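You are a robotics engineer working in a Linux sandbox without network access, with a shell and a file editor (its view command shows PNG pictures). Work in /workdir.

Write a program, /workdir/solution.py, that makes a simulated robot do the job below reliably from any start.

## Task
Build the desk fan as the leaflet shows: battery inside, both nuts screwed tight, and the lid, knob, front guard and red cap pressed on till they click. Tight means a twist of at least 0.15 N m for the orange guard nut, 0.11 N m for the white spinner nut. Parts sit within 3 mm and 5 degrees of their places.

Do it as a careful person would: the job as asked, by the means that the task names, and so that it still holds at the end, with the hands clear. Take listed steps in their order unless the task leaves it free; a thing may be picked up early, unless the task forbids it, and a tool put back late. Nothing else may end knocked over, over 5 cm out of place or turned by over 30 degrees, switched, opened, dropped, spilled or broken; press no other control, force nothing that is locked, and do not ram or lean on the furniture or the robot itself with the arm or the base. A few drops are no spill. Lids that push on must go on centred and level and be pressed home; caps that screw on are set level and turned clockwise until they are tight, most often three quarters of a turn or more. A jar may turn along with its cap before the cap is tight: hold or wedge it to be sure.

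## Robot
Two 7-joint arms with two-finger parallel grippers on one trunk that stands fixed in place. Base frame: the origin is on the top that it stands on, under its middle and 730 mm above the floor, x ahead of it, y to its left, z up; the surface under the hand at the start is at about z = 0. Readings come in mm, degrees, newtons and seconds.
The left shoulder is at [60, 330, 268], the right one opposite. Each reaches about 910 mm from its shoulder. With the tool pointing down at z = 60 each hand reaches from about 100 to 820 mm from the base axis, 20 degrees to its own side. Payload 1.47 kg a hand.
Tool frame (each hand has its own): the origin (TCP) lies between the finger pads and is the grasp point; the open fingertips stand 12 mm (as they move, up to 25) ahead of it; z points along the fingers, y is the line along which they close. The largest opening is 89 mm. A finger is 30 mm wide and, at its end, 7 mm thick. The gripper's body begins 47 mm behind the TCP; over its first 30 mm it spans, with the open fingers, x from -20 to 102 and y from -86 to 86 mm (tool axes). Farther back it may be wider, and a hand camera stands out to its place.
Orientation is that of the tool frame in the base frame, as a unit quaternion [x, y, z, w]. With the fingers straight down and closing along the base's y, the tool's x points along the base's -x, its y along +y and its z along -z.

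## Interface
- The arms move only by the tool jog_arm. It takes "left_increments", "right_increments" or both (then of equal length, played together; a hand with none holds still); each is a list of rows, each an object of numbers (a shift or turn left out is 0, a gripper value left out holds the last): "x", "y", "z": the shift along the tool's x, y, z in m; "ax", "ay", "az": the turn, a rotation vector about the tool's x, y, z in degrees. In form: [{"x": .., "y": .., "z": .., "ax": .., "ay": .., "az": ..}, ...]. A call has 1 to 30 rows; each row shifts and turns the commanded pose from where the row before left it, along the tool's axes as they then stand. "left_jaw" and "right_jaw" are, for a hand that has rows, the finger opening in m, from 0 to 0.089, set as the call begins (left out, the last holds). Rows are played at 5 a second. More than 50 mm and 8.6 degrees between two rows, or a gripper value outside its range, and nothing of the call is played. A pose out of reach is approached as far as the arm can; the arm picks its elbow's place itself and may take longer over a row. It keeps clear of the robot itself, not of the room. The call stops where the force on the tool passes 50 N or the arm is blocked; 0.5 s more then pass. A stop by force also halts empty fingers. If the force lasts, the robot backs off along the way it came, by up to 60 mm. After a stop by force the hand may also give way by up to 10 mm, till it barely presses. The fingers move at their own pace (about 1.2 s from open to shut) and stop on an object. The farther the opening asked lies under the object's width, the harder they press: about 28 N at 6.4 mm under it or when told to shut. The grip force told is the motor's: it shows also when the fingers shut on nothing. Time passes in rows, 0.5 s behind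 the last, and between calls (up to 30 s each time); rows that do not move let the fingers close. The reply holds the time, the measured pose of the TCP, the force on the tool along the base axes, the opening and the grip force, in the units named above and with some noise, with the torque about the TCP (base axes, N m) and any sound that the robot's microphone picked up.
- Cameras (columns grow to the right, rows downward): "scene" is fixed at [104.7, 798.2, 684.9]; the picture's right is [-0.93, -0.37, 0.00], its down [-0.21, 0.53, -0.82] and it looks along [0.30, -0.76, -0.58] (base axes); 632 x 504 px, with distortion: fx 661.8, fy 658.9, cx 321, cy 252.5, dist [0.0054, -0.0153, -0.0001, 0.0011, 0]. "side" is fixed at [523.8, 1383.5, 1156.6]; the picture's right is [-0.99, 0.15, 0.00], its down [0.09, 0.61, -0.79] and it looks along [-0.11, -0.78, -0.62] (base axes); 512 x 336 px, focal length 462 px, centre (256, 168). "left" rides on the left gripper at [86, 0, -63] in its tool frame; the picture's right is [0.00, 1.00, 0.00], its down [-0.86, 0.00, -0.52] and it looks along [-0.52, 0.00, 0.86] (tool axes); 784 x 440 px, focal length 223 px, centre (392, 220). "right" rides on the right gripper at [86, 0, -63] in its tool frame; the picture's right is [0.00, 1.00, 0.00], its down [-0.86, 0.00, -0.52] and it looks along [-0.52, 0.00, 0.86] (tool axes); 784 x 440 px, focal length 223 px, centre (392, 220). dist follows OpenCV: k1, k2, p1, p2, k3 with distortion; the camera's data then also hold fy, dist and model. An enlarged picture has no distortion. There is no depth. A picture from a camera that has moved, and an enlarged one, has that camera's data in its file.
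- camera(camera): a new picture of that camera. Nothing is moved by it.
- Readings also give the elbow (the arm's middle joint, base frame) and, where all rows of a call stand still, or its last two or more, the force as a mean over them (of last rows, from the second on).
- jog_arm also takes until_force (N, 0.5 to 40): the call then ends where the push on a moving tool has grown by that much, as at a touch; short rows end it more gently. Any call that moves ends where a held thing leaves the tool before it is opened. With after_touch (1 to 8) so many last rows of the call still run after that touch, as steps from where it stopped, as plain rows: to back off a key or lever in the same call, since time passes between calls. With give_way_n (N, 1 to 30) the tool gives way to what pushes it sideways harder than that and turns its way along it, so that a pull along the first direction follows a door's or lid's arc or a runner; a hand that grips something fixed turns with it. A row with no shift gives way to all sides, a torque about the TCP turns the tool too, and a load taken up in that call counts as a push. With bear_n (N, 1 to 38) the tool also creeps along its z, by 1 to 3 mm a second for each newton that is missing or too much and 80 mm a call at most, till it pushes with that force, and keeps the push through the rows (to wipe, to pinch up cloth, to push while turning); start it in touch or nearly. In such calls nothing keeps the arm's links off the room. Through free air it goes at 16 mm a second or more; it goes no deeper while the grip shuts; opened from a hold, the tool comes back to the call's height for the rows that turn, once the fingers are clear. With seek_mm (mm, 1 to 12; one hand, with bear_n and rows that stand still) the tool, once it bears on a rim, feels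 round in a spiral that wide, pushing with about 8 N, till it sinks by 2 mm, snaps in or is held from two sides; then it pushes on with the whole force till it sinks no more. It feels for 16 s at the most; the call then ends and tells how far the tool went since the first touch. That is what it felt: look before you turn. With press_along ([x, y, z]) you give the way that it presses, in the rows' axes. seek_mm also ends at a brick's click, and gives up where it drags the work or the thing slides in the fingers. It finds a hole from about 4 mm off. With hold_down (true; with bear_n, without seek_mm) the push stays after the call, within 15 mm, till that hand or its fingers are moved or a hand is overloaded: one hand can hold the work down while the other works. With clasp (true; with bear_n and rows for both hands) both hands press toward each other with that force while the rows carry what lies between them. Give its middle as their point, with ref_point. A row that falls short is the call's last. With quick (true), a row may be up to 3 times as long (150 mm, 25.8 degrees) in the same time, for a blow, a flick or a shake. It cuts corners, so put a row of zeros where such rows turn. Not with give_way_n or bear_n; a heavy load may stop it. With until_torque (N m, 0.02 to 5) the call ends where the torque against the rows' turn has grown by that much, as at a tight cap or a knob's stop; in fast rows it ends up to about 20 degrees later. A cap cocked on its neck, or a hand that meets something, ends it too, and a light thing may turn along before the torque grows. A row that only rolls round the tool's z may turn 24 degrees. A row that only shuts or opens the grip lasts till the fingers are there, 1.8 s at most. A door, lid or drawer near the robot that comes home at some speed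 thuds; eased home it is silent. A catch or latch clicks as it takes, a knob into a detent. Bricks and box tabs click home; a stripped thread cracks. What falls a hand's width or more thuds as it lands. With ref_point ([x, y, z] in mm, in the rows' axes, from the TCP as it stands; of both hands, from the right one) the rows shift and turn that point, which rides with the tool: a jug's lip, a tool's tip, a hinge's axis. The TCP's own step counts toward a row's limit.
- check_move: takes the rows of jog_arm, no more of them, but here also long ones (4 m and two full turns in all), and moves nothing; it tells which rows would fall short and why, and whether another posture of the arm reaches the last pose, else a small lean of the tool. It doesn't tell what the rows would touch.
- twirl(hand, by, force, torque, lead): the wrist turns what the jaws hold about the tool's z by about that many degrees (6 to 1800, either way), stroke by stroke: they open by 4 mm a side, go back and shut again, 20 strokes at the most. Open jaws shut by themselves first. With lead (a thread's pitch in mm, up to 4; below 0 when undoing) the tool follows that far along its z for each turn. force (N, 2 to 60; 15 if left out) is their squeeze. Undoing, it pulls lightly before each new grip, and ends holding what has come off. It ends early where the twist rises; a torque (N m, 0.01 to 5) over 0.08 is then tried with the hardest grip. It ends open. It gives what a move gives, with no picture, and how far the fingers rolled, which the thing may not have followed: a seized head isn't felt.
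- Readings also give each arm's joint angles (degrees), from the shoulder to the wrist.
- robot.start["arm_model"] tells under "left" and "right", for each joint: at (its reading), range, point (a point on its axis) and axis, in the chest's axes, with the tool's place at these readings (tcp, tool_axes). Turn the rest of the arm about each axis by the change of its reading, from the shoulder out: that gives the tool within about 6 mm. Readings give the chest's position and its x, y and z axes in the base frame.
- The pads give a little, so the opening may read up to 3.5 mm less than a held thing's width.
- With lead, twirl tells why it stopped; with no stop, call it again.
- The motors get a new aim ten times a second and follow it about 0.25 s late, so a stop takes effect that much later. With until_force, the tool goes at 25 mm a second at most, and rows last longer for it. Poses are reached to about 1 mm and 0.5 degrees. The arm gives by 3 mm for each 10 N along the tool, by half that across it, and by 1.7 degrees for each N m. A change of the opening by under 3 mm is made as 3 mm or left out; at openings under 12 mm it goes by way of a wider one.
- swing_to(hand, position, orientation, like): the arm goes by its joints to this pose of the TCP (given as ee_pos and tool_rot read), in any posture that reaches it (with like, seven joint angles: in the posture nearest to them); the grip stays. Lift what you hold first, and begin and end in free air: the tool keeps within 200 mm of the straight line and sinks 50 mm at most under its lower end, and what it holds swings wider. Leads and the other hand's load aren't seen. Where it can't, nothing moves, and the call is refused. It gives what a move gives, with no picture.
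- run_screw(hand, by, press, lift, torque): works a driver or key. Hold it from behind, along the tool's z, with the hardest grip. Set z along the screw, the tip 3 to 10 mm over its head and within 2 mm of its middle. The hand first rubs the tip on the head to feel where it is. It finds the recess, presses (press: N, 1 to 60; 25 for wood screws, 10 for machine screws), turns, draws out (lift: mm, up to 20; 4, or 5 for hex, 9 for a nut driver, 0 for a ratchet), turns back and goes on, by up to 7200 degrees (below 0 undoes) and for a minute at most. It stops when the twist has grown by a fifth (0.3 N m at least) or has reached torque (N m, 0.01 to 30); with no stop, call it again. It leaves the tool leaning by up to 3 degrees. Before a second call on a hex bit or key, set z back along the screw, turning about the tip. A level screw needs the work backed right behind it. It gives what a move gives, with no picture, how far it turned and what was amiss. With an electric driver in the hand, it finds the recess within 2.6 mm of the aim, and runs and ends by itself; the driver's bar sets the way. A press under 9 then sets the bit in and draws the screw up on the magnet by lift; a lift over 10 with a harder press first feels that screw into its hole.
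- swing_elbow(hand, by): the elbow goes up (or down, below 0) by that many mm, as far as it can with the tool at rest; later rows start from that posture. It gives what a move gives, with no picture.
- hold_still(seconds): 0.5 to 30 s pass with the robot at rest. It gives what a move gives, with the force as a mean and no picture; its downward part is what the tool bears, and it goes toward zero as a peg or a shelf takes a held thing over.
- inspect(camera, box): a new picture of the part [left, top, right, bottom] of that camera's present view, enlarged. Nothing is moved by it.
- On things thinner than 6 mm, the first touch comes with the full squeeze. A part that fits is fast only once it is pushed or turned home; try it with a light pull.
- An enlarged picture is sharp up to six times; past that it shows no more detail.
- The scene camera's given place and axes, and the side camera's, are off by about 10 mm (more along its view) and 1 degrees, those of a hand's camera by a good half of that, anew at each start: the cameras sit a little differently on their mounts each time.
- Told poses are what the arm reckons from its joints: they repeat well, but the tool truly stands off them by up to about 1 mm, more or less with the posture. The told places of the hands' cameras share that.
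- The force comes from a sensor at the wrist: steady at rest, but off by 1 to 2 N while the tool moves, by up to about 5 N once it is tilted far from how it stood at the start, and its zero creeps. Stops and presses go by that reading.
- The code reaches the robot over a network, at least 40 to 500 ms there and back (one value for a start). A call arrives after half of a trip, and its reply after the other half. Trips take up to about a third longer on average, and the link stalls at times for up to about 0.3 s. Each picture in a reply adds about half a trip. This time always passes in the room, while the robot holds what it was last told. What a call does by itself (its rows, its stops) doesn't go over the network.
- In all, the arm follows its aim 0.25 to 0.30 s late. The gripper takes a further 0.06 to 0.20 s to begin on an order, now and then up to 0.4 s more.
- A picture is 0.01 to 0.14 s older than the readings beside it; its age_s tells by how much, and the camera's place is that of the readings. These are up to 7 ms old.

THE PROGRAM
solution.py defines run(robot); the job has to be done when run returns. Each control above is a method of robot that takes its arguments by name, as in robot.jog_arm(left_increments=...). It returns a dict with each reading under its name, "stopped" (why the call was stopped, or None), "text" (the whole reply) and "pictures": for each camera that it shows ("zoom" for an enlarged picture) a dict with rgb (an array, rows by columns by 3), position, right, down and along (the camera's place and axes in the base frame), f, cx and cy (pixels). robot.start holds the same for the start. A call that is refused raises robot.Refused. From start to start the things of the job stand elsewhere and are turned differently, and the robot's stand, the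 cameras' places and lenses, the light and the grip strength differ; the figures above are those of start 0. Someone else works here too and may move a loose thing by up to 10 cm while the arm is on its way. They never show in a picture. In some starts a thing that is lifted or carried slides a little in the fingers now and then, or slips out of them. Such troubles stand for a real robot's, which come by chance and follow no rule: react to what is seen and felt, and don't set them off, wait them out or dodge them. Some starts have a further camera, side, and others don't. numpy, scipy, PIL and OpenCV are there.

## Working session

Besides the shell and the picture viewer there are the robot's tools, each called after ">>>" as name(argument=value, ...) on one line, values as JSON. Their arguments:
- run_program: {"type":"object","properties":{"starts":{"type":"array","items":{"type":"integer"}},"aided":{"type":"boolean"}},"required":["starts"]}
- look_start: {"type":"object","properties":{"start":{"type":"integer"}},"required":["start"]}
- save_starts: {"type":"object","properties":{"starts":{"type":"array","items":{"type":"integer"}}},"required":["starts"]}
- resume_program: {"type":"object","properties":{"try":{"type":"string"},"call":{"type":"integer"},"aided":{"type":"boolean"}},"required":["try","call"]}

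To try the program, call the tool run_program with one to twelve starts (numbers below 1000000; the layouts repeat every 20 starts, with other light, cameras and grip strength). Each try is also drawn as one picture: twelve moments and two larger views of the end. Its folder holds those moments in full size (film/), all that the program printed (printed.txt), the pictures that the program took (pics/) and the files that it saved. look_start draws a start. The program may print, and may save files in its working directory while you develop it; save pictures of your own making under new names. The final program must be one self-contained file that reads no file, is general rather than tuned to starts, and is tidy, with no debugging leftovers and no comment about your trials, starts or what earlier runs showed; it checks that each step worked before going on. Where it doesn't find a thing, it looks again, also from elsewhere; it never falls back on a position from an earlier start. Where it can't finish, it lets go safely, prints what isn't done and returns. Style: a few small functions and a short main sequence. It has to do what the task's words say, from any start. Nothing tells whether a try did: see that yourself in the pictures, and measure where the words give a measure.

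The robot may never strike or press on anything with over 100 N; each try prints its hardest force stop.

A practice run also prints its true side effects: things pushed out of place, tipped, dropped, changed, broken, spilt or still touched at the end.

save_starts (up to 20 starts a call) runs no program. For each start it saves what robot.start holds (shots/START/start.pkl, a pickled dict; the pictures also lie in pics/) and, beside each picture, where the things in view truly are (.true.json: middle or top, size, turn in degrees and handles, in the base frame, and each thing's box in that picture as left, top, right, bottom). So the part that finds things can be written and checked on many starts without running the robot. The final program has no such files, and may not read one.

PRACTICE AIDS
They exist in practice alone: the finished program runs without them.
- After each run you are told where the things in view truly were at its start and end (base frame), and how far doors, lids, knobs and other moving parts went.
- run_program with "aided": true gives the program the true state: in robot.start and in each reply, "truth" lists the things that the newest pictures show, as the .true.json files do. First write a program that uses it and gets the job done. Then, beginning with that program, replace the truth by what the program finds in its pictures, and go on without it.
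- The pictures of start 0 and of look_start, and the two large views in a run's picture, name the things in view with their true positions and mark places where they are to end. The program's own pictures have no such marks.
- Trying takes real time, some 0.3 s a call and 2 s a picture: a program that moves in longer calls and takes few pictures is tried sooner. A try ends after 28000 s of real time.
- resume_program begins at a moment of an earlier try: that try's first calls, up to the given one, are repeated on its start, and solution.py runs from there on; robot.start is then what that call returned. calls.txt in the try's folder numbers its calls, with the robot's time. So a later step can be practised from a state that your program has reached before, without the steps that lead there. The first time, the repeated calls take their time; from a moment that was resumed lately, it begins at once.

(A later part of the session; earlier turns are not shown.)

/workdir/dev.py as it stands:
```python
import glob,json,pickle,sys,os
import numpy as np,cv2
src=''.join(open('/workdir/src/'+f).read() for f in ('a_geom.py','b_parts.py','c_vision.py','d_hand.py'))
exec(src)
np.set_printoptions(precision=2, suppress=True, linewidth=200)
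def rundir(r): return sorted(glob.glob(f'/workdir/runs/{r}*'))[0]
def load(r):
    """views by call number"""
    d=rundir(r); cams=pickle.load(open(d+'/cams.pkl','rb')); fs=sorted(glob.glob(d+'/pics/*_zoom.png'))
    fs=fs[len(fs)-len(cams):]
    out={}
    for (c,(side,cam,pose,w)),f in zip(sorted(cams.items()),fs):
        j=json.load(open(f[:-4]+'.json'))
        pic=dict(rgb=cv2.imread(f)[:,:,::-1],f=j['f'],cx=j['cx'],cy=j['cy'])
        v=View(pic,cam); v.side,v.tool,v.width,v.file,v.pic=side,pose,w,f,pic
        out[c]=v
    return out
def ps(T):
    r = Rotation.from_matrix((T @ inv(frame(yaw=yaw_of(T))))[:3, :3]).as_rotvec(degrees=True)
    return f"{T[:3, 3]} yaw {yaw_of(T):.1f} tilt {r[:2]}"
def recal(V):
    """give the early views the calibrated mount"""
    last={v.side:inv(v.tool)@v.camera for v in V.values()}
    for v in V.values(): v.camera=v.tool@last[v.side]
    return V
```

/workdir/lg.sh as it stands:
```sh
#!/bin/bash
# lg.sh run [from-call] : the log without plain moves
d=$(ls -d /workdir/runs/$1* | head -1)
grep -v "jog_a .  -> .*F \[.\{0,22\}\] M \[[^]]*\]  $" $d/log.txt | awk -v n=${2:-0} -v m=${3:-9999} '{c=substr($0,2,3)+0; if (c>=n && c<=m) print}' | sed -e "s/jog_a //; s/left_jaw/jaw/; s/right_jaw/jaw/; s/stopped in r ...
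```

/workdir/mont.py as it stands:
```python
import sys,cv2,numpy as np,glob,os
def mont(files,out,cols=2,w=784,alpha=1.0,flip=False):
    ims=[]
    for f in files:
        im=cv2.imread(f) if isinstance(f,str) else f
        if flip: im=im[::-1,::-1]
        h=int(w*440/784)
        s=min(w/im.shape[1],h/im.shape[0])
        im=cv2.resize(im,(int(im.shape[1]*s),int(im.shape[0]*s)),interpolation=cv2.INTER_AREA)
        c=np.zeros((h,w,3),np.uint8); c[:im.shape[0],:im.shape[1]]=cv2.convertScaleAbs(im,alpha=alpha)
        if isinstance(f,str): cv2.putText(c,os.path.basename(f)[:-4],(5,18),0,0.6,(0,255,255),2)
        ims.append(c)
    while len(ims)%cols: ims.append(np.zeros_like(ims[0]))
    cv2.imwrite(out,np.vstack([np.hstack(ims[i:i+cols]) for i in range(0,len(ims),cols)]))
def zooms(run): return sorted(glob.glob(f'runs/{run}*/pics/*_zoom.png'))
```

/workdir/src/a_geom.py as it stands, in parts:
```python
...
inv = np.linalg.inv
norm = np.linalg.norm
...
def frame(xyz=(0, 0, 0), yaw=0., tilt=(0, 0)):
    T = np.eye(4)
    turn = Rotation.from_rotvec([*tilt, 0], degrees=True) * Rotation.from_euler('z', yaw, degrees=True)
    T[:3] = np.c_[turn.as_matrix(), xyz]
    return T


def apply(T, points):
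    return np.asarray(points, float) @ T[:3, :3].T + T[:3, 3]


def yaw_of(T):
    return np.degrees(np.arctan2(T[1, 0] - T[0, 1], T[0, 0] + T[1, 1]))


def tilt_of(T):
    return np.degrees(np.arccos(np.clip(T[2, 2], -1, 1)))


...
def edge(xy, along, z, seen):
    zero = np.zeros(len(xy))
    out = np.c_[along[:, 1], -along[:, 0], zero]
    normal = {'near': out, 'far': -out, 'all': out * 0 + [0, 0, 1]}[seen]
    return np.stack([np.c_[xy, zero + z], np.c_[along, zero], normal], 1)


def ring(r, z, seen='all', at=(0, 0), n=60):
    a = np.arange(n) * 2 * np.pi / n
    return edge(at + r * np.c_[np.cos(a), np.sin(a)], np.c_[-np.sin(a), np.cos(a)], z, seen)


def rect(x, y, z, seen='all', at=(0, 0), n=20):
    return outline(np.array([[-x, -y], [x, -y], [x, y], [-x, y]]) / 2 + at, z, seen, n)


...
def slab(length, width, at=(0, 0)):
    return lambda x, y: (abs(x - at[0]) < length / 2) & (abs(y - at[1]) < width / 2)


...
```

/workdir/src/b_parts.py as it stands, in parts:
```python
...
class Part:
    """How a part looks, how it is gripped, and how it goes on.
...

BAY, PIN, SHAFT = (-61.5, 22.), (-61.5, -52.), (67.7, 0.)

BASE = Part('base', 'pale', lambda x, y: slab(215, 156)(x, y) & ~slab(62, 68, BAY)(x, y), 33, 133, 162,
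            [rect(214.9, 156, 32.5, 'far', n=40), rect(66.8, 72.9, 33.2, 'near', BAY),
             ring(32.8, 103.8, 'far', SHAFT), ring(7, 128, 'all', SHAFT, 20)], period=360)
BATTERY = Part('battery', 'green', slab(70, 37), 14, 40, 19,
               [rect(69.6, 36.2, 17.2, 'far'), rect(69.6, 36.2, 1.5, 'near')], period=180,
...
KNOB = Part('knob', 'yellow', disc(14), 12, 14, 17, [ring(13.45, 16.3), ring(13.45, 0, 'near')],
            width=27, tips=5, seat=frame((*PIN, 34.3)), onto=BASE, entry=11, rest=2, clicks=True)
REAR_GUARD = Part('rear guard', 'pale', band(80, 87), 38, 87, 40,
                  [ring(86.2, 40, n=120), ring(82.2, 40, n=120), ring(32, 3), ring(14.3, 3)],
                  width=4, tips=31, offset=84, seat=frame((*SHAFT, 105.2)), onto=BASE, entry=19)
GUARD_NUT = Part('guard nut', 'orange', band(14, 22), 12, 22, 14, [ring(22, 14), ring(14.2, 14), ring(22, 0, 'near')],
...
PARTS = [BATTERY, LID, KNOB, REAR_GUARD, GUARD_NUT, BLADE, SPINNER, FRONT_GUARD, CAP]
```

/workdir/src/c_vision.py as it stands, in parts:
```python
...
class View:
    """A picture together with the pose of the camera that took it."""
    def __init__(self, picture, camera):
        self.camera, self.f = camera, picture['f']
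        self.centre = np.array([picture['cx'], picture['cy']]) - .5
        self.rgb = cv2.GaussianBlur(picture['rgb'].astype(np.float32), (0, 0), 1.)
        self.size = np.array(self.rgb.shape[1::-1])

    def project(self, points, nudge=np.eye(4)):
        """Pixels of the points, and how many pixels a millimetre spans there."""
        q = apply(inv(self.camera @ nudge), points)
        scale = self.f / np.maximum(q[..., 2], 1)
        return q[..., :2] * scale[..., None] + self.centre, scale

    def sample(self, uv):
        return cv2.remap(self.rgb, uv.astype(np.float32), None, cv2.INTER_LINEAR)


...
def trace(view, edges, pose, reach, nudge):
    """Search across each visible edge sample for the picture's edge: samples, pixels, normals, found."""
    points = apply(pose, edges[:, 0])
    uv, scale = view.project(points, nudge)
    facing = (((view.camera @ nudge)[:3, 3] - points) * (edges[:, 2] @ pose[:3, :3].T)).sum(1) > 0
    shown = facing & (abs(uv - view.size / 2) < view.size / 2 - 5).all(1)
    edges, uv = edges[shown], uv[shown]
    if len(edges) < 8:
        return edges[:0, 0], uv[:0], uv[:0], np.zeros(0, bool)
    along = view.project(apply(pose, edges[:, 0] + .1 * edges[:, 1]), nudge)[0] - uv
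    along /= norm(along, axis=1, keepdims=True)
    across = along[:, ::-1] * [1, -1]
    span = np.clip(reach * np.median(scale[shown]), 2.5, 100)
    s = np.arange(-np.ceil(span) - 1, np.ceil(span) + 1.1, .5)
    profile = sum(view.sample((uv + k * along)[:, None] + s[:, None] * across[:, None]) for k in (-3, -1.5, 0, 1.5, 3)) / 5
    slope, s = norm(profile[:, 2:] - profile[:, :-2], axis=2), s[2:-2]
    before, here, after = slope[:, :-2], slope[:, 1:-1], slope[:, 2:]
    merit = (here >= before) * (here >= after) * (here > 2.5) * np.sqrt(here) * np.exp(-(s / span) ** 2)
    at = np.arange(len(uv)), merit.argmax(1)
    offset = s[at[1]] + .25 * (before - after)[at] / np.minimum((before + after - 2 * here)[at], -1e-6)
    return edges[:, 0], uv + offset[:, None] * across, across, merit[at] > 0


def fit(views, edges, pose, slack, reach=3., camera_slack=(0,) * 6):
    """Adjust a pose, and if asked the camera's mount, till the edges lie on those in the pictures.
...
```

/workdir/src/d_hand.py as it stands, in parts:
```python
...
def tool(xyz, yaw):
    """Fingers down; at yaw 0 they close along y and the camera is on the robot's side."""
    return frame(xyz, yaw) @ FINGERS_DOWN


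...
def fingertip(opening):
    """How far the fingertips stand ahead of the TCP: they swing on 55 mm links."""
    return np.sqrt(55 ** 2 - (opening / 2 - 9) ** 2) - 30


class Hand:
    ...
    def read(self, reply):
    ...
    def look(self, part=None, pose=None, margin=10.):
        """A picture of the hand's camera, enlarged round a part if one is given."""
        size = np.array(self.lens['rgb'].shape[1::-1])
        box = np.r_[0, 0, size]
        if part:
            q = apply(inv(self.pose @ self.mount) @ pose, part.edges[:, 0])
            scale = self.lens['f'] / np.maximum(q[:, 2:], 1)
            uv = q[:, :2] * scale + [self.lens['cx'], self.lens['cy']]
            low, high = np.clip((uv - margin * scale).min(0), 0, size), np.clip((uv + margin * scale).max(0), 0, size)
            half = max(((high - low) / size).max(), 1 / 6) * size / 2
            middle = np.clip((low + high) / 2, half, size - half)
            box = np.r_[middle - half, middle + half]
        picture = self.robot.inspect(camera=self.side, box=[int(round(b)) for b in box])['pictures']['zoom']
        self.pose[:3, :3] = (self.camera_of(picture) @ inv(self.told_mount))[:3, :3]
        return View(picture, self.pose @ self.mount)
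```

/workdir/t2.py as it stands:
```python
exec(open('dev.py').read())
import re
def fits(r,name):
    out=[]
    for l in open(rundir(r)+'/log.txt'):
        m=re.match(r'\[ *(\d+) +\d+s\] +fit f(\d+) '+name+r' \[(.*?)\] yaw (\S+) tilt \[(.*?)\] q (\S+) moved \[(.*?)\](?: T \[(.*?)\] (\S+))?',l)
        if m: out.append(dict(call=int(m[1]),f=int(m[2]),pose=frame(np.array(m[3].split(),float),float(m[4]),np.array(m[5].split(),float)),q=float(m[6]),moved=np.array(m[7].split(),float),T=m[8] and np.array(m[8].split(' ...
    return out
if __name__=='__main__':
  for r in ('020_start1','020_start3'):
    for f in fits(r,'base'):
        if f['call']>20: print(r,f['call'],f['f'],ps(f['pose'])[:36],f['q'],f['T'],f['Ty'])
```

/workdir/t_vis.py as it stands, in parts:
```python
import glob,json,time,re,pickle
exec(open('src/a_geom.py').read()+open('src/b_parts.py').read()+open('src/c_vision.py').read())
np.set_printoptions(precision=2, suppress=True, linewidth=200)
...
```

View /workdir/v/a.png

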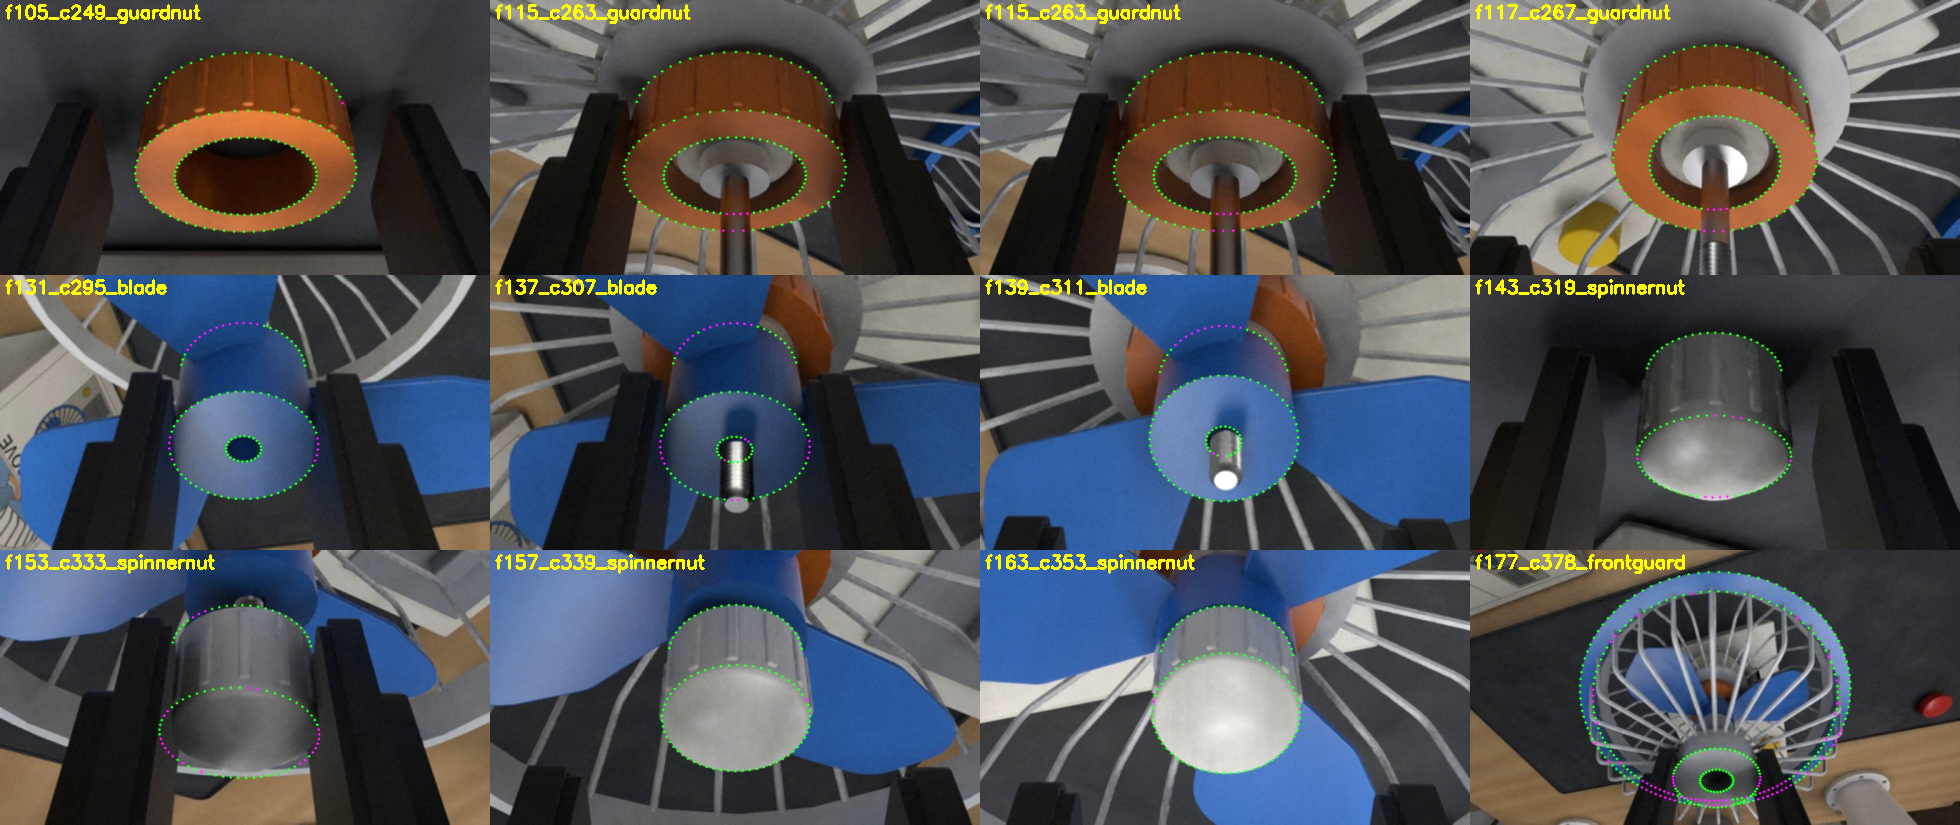

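```bash
cd /workdir && python3 - <<'EOF'
p='src/c_vision.py'; s=open(p).read()
s=s.replace('''        self.size = np.array(self.rgb.shape[1::-1])
''','''        self.size = np.array(self.rgb.shape[1::-1])
        self.hidden = np.zeros(self.rgb.shape[:2], np.uint8)
''')
s=s.replace('''    def sample(self, uv):''','''    def hide(self, points):
        """Edges are not looked for where a thing with these corners stands."""
        cv2.fillConvexPoly(self.hidden, cv2.convexHull(np.clip(self.project(points)[0], -9999, 9999).astype(np.int32)), 1)

    def sample(self, uv):''')
s=s.replace('''    edges, uv = edges[shown], uv[shown]
''','''    shown[shown] = view.hidden[tuple(uv[shown].astype(int).T[::-1])] == 0
    edges, uv = edges[shown], uv[shown]
''')
open(p,'w').write(s)
p='src/d_hand.py'; s=open(p).read()
s=s.replace('''        return View(picture, self.pose @ self.mount)''','''        view = View(picture, self.pose @ self.mount)
        for side in (1, -1):
            view.hide(apply(self.pose, [(x, side * (self.width / 2 + y), z) for x in (-16, 16) for y in (-1, 13)
                                        for z in (-40, fingertip(self.width) + 1)]))
        return view''')
open(p,'w').write(s)
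p='src/a_geom.py'; s=open(p).read()
s=s.replace("normal = {'near': out, 'far': -out,","normal = {'near': out, 'foot': out - [0, 0, .15], 'far': -out,")
open(p,'w').write(s)
p='src/b_parts.py'; s=open(p).read()
a=s.index("BASE = Part("); b=s.index("BATTERY = Part(")
s=s[:a]+'''BODY = [rect(214.8, 155.6, 32.5, 'far', n=40), rect(215, 155.9, 3, 'foot', n=40),
        ring(32.4, 103.8, 'far', SHAFT), ring(7, 127.5, 'all', SHAFT, 20)]

BASE = Part('base', 'pale', lambda x, y: slab(215, 156)(x, y) & ~slab(62, 68, BAY)(x, y), 33, 133, 162,
            BODY + [rect(66.7, 72.6, 32.8, 'near', BAY)], period=360)
SHUT_BASE = Part('base', 'pale', slab(215, 156), 33, 133, 162,
                 BODY + [rect(73.8, 79.8, 37.1, 'far', BAY), rect(73.8, 79.8, 34.9, 'near', BAY)], period=360)
'''+s[b:]
s=s.replace("(-61.5, 22.), (-61.5, -52.), (67.7, 0.)\n\nBODY","(-61.3, 21.9), (-61.3, -52.), (67.8, 0.)\nBODY")
s=s.replace("seat=frame((*PIN, 34.3)), onto=BASE","seat=frame((*PIN, 34.3)), onto=SHUT_BASE").replace("seat=frame((*SHAFT, 105.2)), onto=BASE","seat=frame((*SHAFT, 105.2)), onto=SHUT_BASE")
open(p,'w').write(s)
EOF
cat >> dev.py <<'EOF'
def masked(v):
    import copy
    v=copy.copy(v); v.hidden=v.hidden*0
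    for side in (1,-1):
        v.hide(apply(v.tool,[(x, side * (v.width / 2 + y), z) for x in (-16, 16) for y in (-1, 13) for z in (-40, fingertip(v.width) + 1)]))
    return v
EOF
cat > t3.py <<'EOF'
exec(open('t2.py').read().split("if __name__")[0])
for r in sys.argv[1:]:
  V=load(r)
  for p in PARTS:
    seen={}
    for f in fits(r,p.name): seen[f['call']]=f
    first=None
    for c,f in list(seen.items())[:12]:
        v=V[c]; rel=inv(v.tool)@f['pose']
        if not(norm(rel[:3,3]-[0,np.sign(rel[1,3])*p.offset,p.tips+23])<8): continue
        if first is None: first=rel.copy(); first[1,3]=np.sign(rel[1,3])*p.offset
        row=[]
        for w in (v,masked(v)):
            g=v.tool@first
            a,q,_=fit([w],p.edges,g,(6,6,6,8,8,p.period and 6),4)
            ch=inv(g)@a
            b,q2,_=fit([w],p.edges,g@frame(ch[:3,3],yaw_of(ch)),(6,6,6,0,0,p.period and 6),1.5)
            row.append(f"free {(inv(v.tool)@a-first)[:3,3]} t{tilt_of(ch):.1f} q{q:.2f} lvl {(inv(v.tool)@b-first)[:3,3]} q{q2:.2f}")
        print(p.name[:7].ljust(7),c,f'w{v.width:.0f}',' || '.join(row))
EOF
python3 t3.py 020_start1 | sed 's/ \+/ /g'
```

```text
battery 62 w51 free [ 1.88 -0.18 -3.1 ] t4.9 q0.99 lvl [ 0.01 -0.7 -0. ] q0.94 || free [ 1.88 -0.18 -3.1 ] t4.9 q0.99 lvl [ 0.01 -0.7 -0. ] q0.94
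battery 65 w37 free [ 1.92 -0.22 -2.81] t4.8 q0.95 lvl [-1.37 -1.04 1.14] q0.88 || free [ 1.94 -0.18 -2.83] t4.8 q1.00 lvl [-0.56 -0.47 -0.58] q0.63
battery 68 w37 free [ 4.3 -0.1 -3.13] t2.8 q0.93 lvl [ 2.59 -0.55 -0.99] q0.88 || free [ 4.47 -0.82 -3.4 ] t3.3 q0.92 lvl [ 2.58 -0.69 -0.98] q0.93
battery 72 w37 free [ 2.08 -0.27 -2.9 ] t4.8 q0.93 lvl [-0.18 -0.45 -1.2 ] q0.72 || free [ 2.28 -0.3 -3.14] t5.1 q1.00 lvl [-0.16 -0.39 -1.23] q0.70
battery 78 w37 free [ 2.15 -0.27 -2.7 ] t5.4 q0.97 lvl [ 2.12 -0.13 -2.78] q0.66 || free [ 2.23 -0.32 -2.8 ] t5.5 q1.00 lvl [ 2.23 -0.93 -3.03] q0.58
battery 80 w37 free [-1.06 -0.19 -2.31] t8.0 q0.89 lvl [-2.41 -0.28 -2.47] q0.57 || free [ 2. -0.84 -5.81] t11.5 q0.98 lvl [ 4.42 0.59 -8.78] q0.58
battery 83 w37 free [ 2.02 0.02 -3.18] t5.0 q0.96 lvl [-0.05 -0.09 -2.01] q0.78 || free [ 2.19 -0.01 -3.39] t5.3 q1.00 lvl [-0.25 0.37 -1.67] q0.75
battery 89 w37 free [ 1.34 0.11 -3.08] t5.8 q0.70 lvl [ 2.16 -0.51 -4.6 ] q0.51 || free [ 1.71 0.09 -3.23] t5.6 q0.60 lvl [-3.39 0.41 -1.29] q0.48
lid 105 w26 free [-0.62 0.32 0.01] t1.2 q0.85 lvl [0.01 0.15 0. ] q0.79 || free [-0.65 0.3 0.05] t1.3 q0.98 lvl [0.01 0.14 0. ] q0.92
lid 108 w12 free [ 0.1 -0.14 -0.08] t0.3 q0.86 lvl [ 0.01 -0.1 -0.04] q0.85 || free [ 0.09 -0.13 -0.08] t0.3 q0.99 lvl [ 0. -0.1 -0.03] q0.99
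lid 111 w12 free [-0. -0.2 0.01] t0.7 q0.85 lvl [-0.07 -0.08 0. ] q0.81 || free [ 0.01 -0.06 -0.04] t0.2 q0.96 lvl [-0.08 -0.07 0. ] q0.95
lid 115 w12 free [ 0.04 -0.19 0.04] t0.6 q0.76 lvl [-0.01 -0.07 0.02] q0.81 || free [ 0.04 -0.09 0.01] t0.2 q0.92 lvl [-0.02 -0.08 0.03] q0.92
lid 123 w12 free [-0.75 -0.21 0.13] t1.2 q0.80 lvl [-1.1 -0.06 0.06] q0.73 || free [-0.75 -0.12 0.12] t0.9 q0.92 lvl [-1.11 -0.06 0.08] q0.84
knob 143 w41 free [-0.21 0.02 0.1 ] t0.6 q1.00 lvl [-0.01 0.08 -0.01] q1.00 || free [-0.21 0.02 0.1 ] t0.6 q1.00 lvl [-0.01 0.08 -0.01] q1.00
knob 146 w27 free [-0.28 -0.08 0.24] t0.7 q1.00 lvl [-0.06 -0.07 0.14] q1.00 || free [ 0.33 0.02 -0.23] t1.8 q0.98 lvl [ 0.08 -0.07 -0.01] q1.00
knob 149 w26 free [ 1.05 -0.27 -0.7 ] t4.7 q0.94 lvl [-0.19 -0.04 0.21] q0.93 || free [ 1.23 -0.37 -0.93] t4.8 q1.00 lvl [-0.01 -0.04 0.03] q0.90
knob 153 w26 free [ 1.02 -0.2 -0.83] t4.3 q0.91 lvl [-0.07 -0.04 -0.01] q0.89 || free [ 1.55 -0.36 -1.3 ] t4.8 q0.98 lvl [ 0.11 -0.05 -0.2 ] q0.84
knob 161 w26 free [ 0.76 -0.05 -0.62] t3.2 q0.98 lvl [-0.36 -0.04 0.14] q0.94 || free [ 1.78 -0.45 -1.53] t6.0 q1.00 lvl [-0.26 -0.05 0.03] q0.95
knob 176 w41 free [ 1.47 -0.19 0.35] t6.3 q0.91 lvl [-0.23 0.08 1.57] q0.89 || free [ 1.47 -0.19 0.35] t6.3 q0.91 lvl [-0.23 0.08 1.57] q0.89
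knob 179 w26 free [ 1.02 -0.21 0.71] t4.3 q0.93 lvl [-0.36 -0.08 1.68] q0.86 || free [ 1.79 -0.44 -0. ] t6.2 q0.98 lvl [-0.25 -0.05 1.58] q0.82
rear gu 219 w18 free [ 0.11 0.04 -0.15] t0.2 q0.88 lvl [0. 0.15 0.01] q0.87 || free [ 0.1 0.04 -0.16] t0.2 q0.96 lvl [ 0. 0.14 -0. ] q0.94
rear gu 222 w3 free [-3.04 -0.54 0.3 ] t0.6 q0.84 lvl [-3.36 -0.19 0.74] q0.77 || free [-3.07 -0.47 0.36] t0.6 q0.96 lvl [-3.35 -0.2 0.72] q0.85
rear gu 225 w3 free [-3.15 -0.48 1.13] t0.9 q0.85 lvl [-3.86 0.18 2.01] q0.66 || free [-3.15 -0.48 1.12] t0.9 q0.97 lvl [-3.83 0.15 1.98] q0.73
rear gu 229 w3 free [-3.15 -0.64 1.31] t1.1 q0.83 lvl [-3.83 0.05 2.16] q0.60 || free [-3.13 -0.67 1.27] t1.1 q0.95 lvl [-3.3 -0.44 1.36] q0.67
rear gu 233 w3 free [-3.02 0.56 -1.61] t1.0 q0.78 lvl [-2.01 -0.85 -3.21] q0.64 || free [-2.98 0.49 -1.68] t1.0 q0.88 lvl [-2. -0.85 -3.22] q0.71
guard n 249 w58 free [ 0.19 0.24 -0.14] t0.2 q0.99 lvl [-0. 0.24 -0. ] q1.00 || free [ 0.19 0.24 -0.14] t0.2 q0.99 lvl [-0. 0.24 -0. ] q1.00
guard n 252 w44 free [ 0.13 -0.13 -0.06] t0.2 q1.00 lvl [-0.05 -0.12 0.07] q1.00 || free [ 0.27 -0.13 -0.17] t0.3 q1.00 lvl [-0.01 -0.13 0.03] q1.00
guard n 255 w44 free [ 0.11 -0.12 -0.05] t0.2 q1.00 lvl [-0.07 -0.13 0.08] q1.00 || free [ 0.21 -0.13 -0.13] t0.3 q1.00 lvl [-0.04 -0.12 0.05] q1.00
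guard n 259 w44 free [ 0.1 -0.13 -0.05] t0.2 q1.00 lvl [-0.07 -0.13 0.08] q0.99 || free [ 0.22 -0.14 -0.14] t0.3 q1.00 lvl [-0.03 -0.13 0.04] q0.99
guard n 263 w44 free [ 0.05 -0.12 -0.05] t0.6 q0.95 lvl [-0.36 -0.13 0.23] q0.95 || free [ 0.17 -0.12 -0.16] t0.6 q0.94 lvl [-0.32 -0.13 0.19] q0.94
guard n 276 w58 free [-0.73 -0.05 -0.64] t7.7 q0.95 lvl [ 0.89 -0.09 -1.68] q0.48 || free [-0.73 -0.05 -0.64] t7.7 q0.95 lvl [ 0.89 -0.09 -1.68] q0.48
blade 289 w42 free [ 0.03 -0.25 -0. ] t0.1 q0.83 lvl [-0.01 -0.26 0.01] q0.83 || free [ 0.03 -0.25 -0. ] t0.1 q0.83 lvl [-0.01 -0.26 0.01] q0.83
blade 292 w27 free [ 0.1 0.15 -0.09] t0.2 q0.77 lvl [ 0.26 0.16 -0.34] q0.77 || free [ 0.16 0.14 -0.15] t0.3 q0.86 lvl [ 0. 0.16 -0.08] q0.86
blade 295 w27 free [ 0. 0.17 -0.03] t0.1 q0.81 lvl [-0.06 0.16 -0.01] q0.81 || free [ 0.1 0.15 -0.13] t0.2 q0.85 lvl [-0. 0.16 -0.07] q0.85
blade 299 w27 free [-0. 0.16 0.03] t0.2 q0.80 lvl [-0.05 0.17 0. ] q0.80 || free [ 0.06 0.16 -0.03] t0.2 q0.84 lvl [-0.11 0.17 0.06] q0.84
blade 307 w27 free [-0.11 0.25 -0.14] t0.3 q0.75 lvl [-0.01 0.17 -0.22] q0.76 || free [-0.01 0.25 -0.25] t0.2 q0.79 lvl [ 0.05 0.17 -0.28] q0.79
spinner 319 w40 free [0.02 0.62 0.02] t0.6 q0.91 lvl [-0.01 0.57 0.01] q0.91 || free [0.02 0.62 0.02] t0.6 q0.91 lvl [-0.01 0.57 0.01] q0.91
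spinner 322 w26 free [ 0.28 -0.11 -0.23] t0.7 q0.77 lvl [-0.04 -0.15 -0.02] q0.76 || free [ 1.17 -0.14 -1.04] t1.7 q0.81 lvl [ 0.36 -0.12 -0.45] q0.73
spinner 325 w26 free [-0.96 0.04 0.86] t1.8 q0.95 lvl [-0.32 -0.04 0.51] q0.89 || free [-0.59 -0.06 0.38] t2.0 q1.00 lvl [ 0.29 -0.12 -0.29] q0.93
spinner 329 w26 free [-0.86 -0.05 0.62] t2.3 q0.92 lvl [-0.07 -0.11 0.09] q0.89 || free [-0.58 0.03 0.32] t2.3 q0.95 lvl [ 0.35 -0.1 -0.4 ] q0.92
spinner 333 w26 free [ 2.47 -0.61 -3.02] t2.5 q0.75 lvl [ 2.85 -0.36 -3.36] q0.75 || free [ 0.94 -0.23 -1.84] t3.9 q0.93 lvl [ 2.76 -0.26 -3.28] q0.88
spinner 335 w26 free [-0.5 0.16 -1.13] t1.9 q0.89 lvl [ 0.19 0.01 -1.46] q0.83 || free [-0.22 -0.01 -1.42] t1.9 q0.95 lvl [ 0.52 -0.05 -1.9 ] q0.84
spinner 348 w41 free [-0.64 -0.17 -0.15] t10.1 q0.93 lvl [ 2.14 -0.16 -1.63] q0.78 || free [-0.64 -0.17 -0.15] t10.1 q0.93 lvl [ 2.14 -0.16 -1.63] q0.78
front g 364 w58 free [0. 0.58 0.02] t0.2 q0.76 lvl [-0. 0.57 -0. ] q0.76 || free [0.01 0.58 0.02] t0.2 q0.84 lvl [-0.01 0.58 -0.03] q0.82
front g 367 w42 free [-0.09 -0.12 0.16] t0.2 q0.74 lvl [-0.09 -0.14 0.14] q0.72 || free [-0.08 -0.11 0.16] t0.2 q0.83 lvl [-0.09 -0.14 0.11] q0.81
front g 370 w42 free [-0.06 -0.12 0.14] t0.3 q0.75 lvl [-0.08 -0.13 0.07] q0.74 || free [-0.06 -0.12 0.14] t0.3 q0.85 lvl [-0.07 -0.14 0.05] q0.83
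front g 374 w42 free [-0.04 -0.12 0.12] t0.3 q0.77 lvl [-0.05 -0.13 0.06] q0.75 || free [-0.04 -0.13 0.11] t0.3 q0.87 lvl [-0.05 -0.14 0.03] q0.86
front g 378 w42 free [-0.19 -0.22 0.2 ] t0.2 q0.75 lvl [-0.2 -0.26 0.17] q0.75 || free [-0.19 -0.22 0.2 ] t0.2 q0.84 lvl [-0.2 -0.27 0.17] q0.85
red cap 404 w52 free [-0.43 -0.29 0.31] t0.7 q1.00 lvl [-0.02 -0.32 0.01] q1.00 || free [-0.43 -0.29 0.31] t0.7 q1.00 lvl [-0.02 -0.32 0.01] q1.00
red cap 407 w37 free [-0.87 -0.01 0.71] t1.3 q0.98 lvl [-0.11 -0.17 0.17] q0.92 || free [-0.46 -0.02 0.38] t0.9 q1.00 lvl [ 0.07 -0.17 -0.03] q1.00
```

```bash
cd /workdir && python3 -c "
from mont import *
fs=[]
for r,n,cs in (('020_start1','battery',(55,62,65,72)),('020_start1','knob',(143,149,165,176)),('020_start3','battery',(70,77,84,88))):
    al=sorted(glob.glob(f'runs/{r}/f*_{n}.jpg'))
    for c in cs: fs.append(min(al,key=lambda f:abs(int(f.split('_c')[1].split('_')[0])-c)))
mont(fs,'v/a.png',cols=4,w=490,alpha=1.4)
"; ./lg.sh 020_start1 50 93 200 | grep fit
```

```text
[ 50 73s] fit f025 red cap [ 261.91 -412.51 4. ] yaw 0.1 tilt [0. 0.] q 0.97 moved [-0.27 0.57 0. ] T [262.0, -412.0, 13.0] -90.0 0
[ 55 89s] fit f026 battery [434.37 33.01 0.43] yaw 1.4 tilt [-1.84 9.06] q 0.88 moved [-2.47 -0.14 -3.57] T [437.0, 33.0, 14.0] 0.0 0
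[ 62 100s] fit f027 battery [432.64 33.32 0.79] yaw 1.1 tilt [-0.65 4.88] q 0.95 moved [-1.73 0.32 0.36] T [437.0, 33.0, 14.0] 0.0 0
[ 65 105s] fit f028 battery [435.22 33.75 33.16] yaw 1.8 tilt [-0.2 0.14] q 0.95 moved [ 2.05 -0.39 2.96] T [437.0, 34.0, 43.0] 2.0 0
[ 68 112s] fit f029 battery [268.62 -82.73 236.17] yaw -89.9 tilt [2.04 0.05] q 0.93 moved [-0.17 -2.38 0.31] T [269.0, -82.0, 246.0] -90.0 0
[ 69 112s] fit f030 base [ 330.7 -102.21 4. ] yaw 0.2 tilt [0. 0.] q 0.86 moved [-0.48 -0.13 0. ] T [331.0, -102.0, 85.0] -90.0 0
[ 72 116s] fit f031 battery [269.36 -78.25 57.93] yaw -89.8 tilt [-1.87 -0.24] q 0.91 moved [ 0.18 2.27 -0.28] T [270.0, -80.0, 68.0] -90.0 2
[ 73 116s] fit f032 base [ 331.41 -101.87 5.42] yaw 0.0 tilt [0. 0.] q 0.64 moved [0.71 0.34 1.42] T [331.0, -102.0, 85.0] -90.0 0
[ 78 123s] fit f033 battery [270.25 -80.53 37.57] yaw -89.9 tilt [-0.34 0.03] q 0.97 moved [-0.02 -0.12 -0.21] T [270.0, -82.0, 48.0] -90.0 0
[ 78 123s] fit f034 battery [270.31 -80. 36.98] yaw -89.7 tilt [0.4 0.09] q 0.97 moved [ 0.07 0.52 -0.59] T [270.0, -82.0, 48.0] -90.0 0
[ 80 129s] fit f035 battery [267.84 -75.61 24.31] yaw -90.6 tilt [-2.86 2.1 ] q 0.89 moved [-0.21 2.59 0.41] T [268.0, -80.0, 35.0] -91.0 3
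[ 83 132s] fit f036 battery [269.38 -83.18 58.41] yaw -89.9 tilt [3.38 0.38] q 0.97 moved [-0.07 -3. 0.51] T [270.0, -85.0, 68.0] -90.0 3
[ 84 132s] fit f037 base [ 330.91 -101.1 4.86] yaw 0.1 tilt [0. 0.] q 0.64 moved [-0.5 0.77 0.86] T [331.0, -102.0, 85.0] -90.0 0
[ 89 141s] fit f038 battery [269.04 -77.65 16.07] yaw -89.6 tilt [-0.53 0.15] q 0.70 moved [-0.17 0.69 -0.07] T [269.0, -80.0, 26.0] -90.0 0
[ 89 141s] fit f039 battery [269.11 -78.14 16.06] yaw -89.7 tilt [ 0.22 -0.2 ] q 0.69 moved [ 0.07 -0.49 -0.01] T [269.0, -80.0, 26.0] -90.0 0
[ 93 147s] fit f040 battery [269.53 -72.57 14.89] yaw -90.0 tilt [2.27 0.29] q 0.95 moved [ 0.46 5.53 -1.17] T [270.0, -80.0, 23.0] -90.0 0
```

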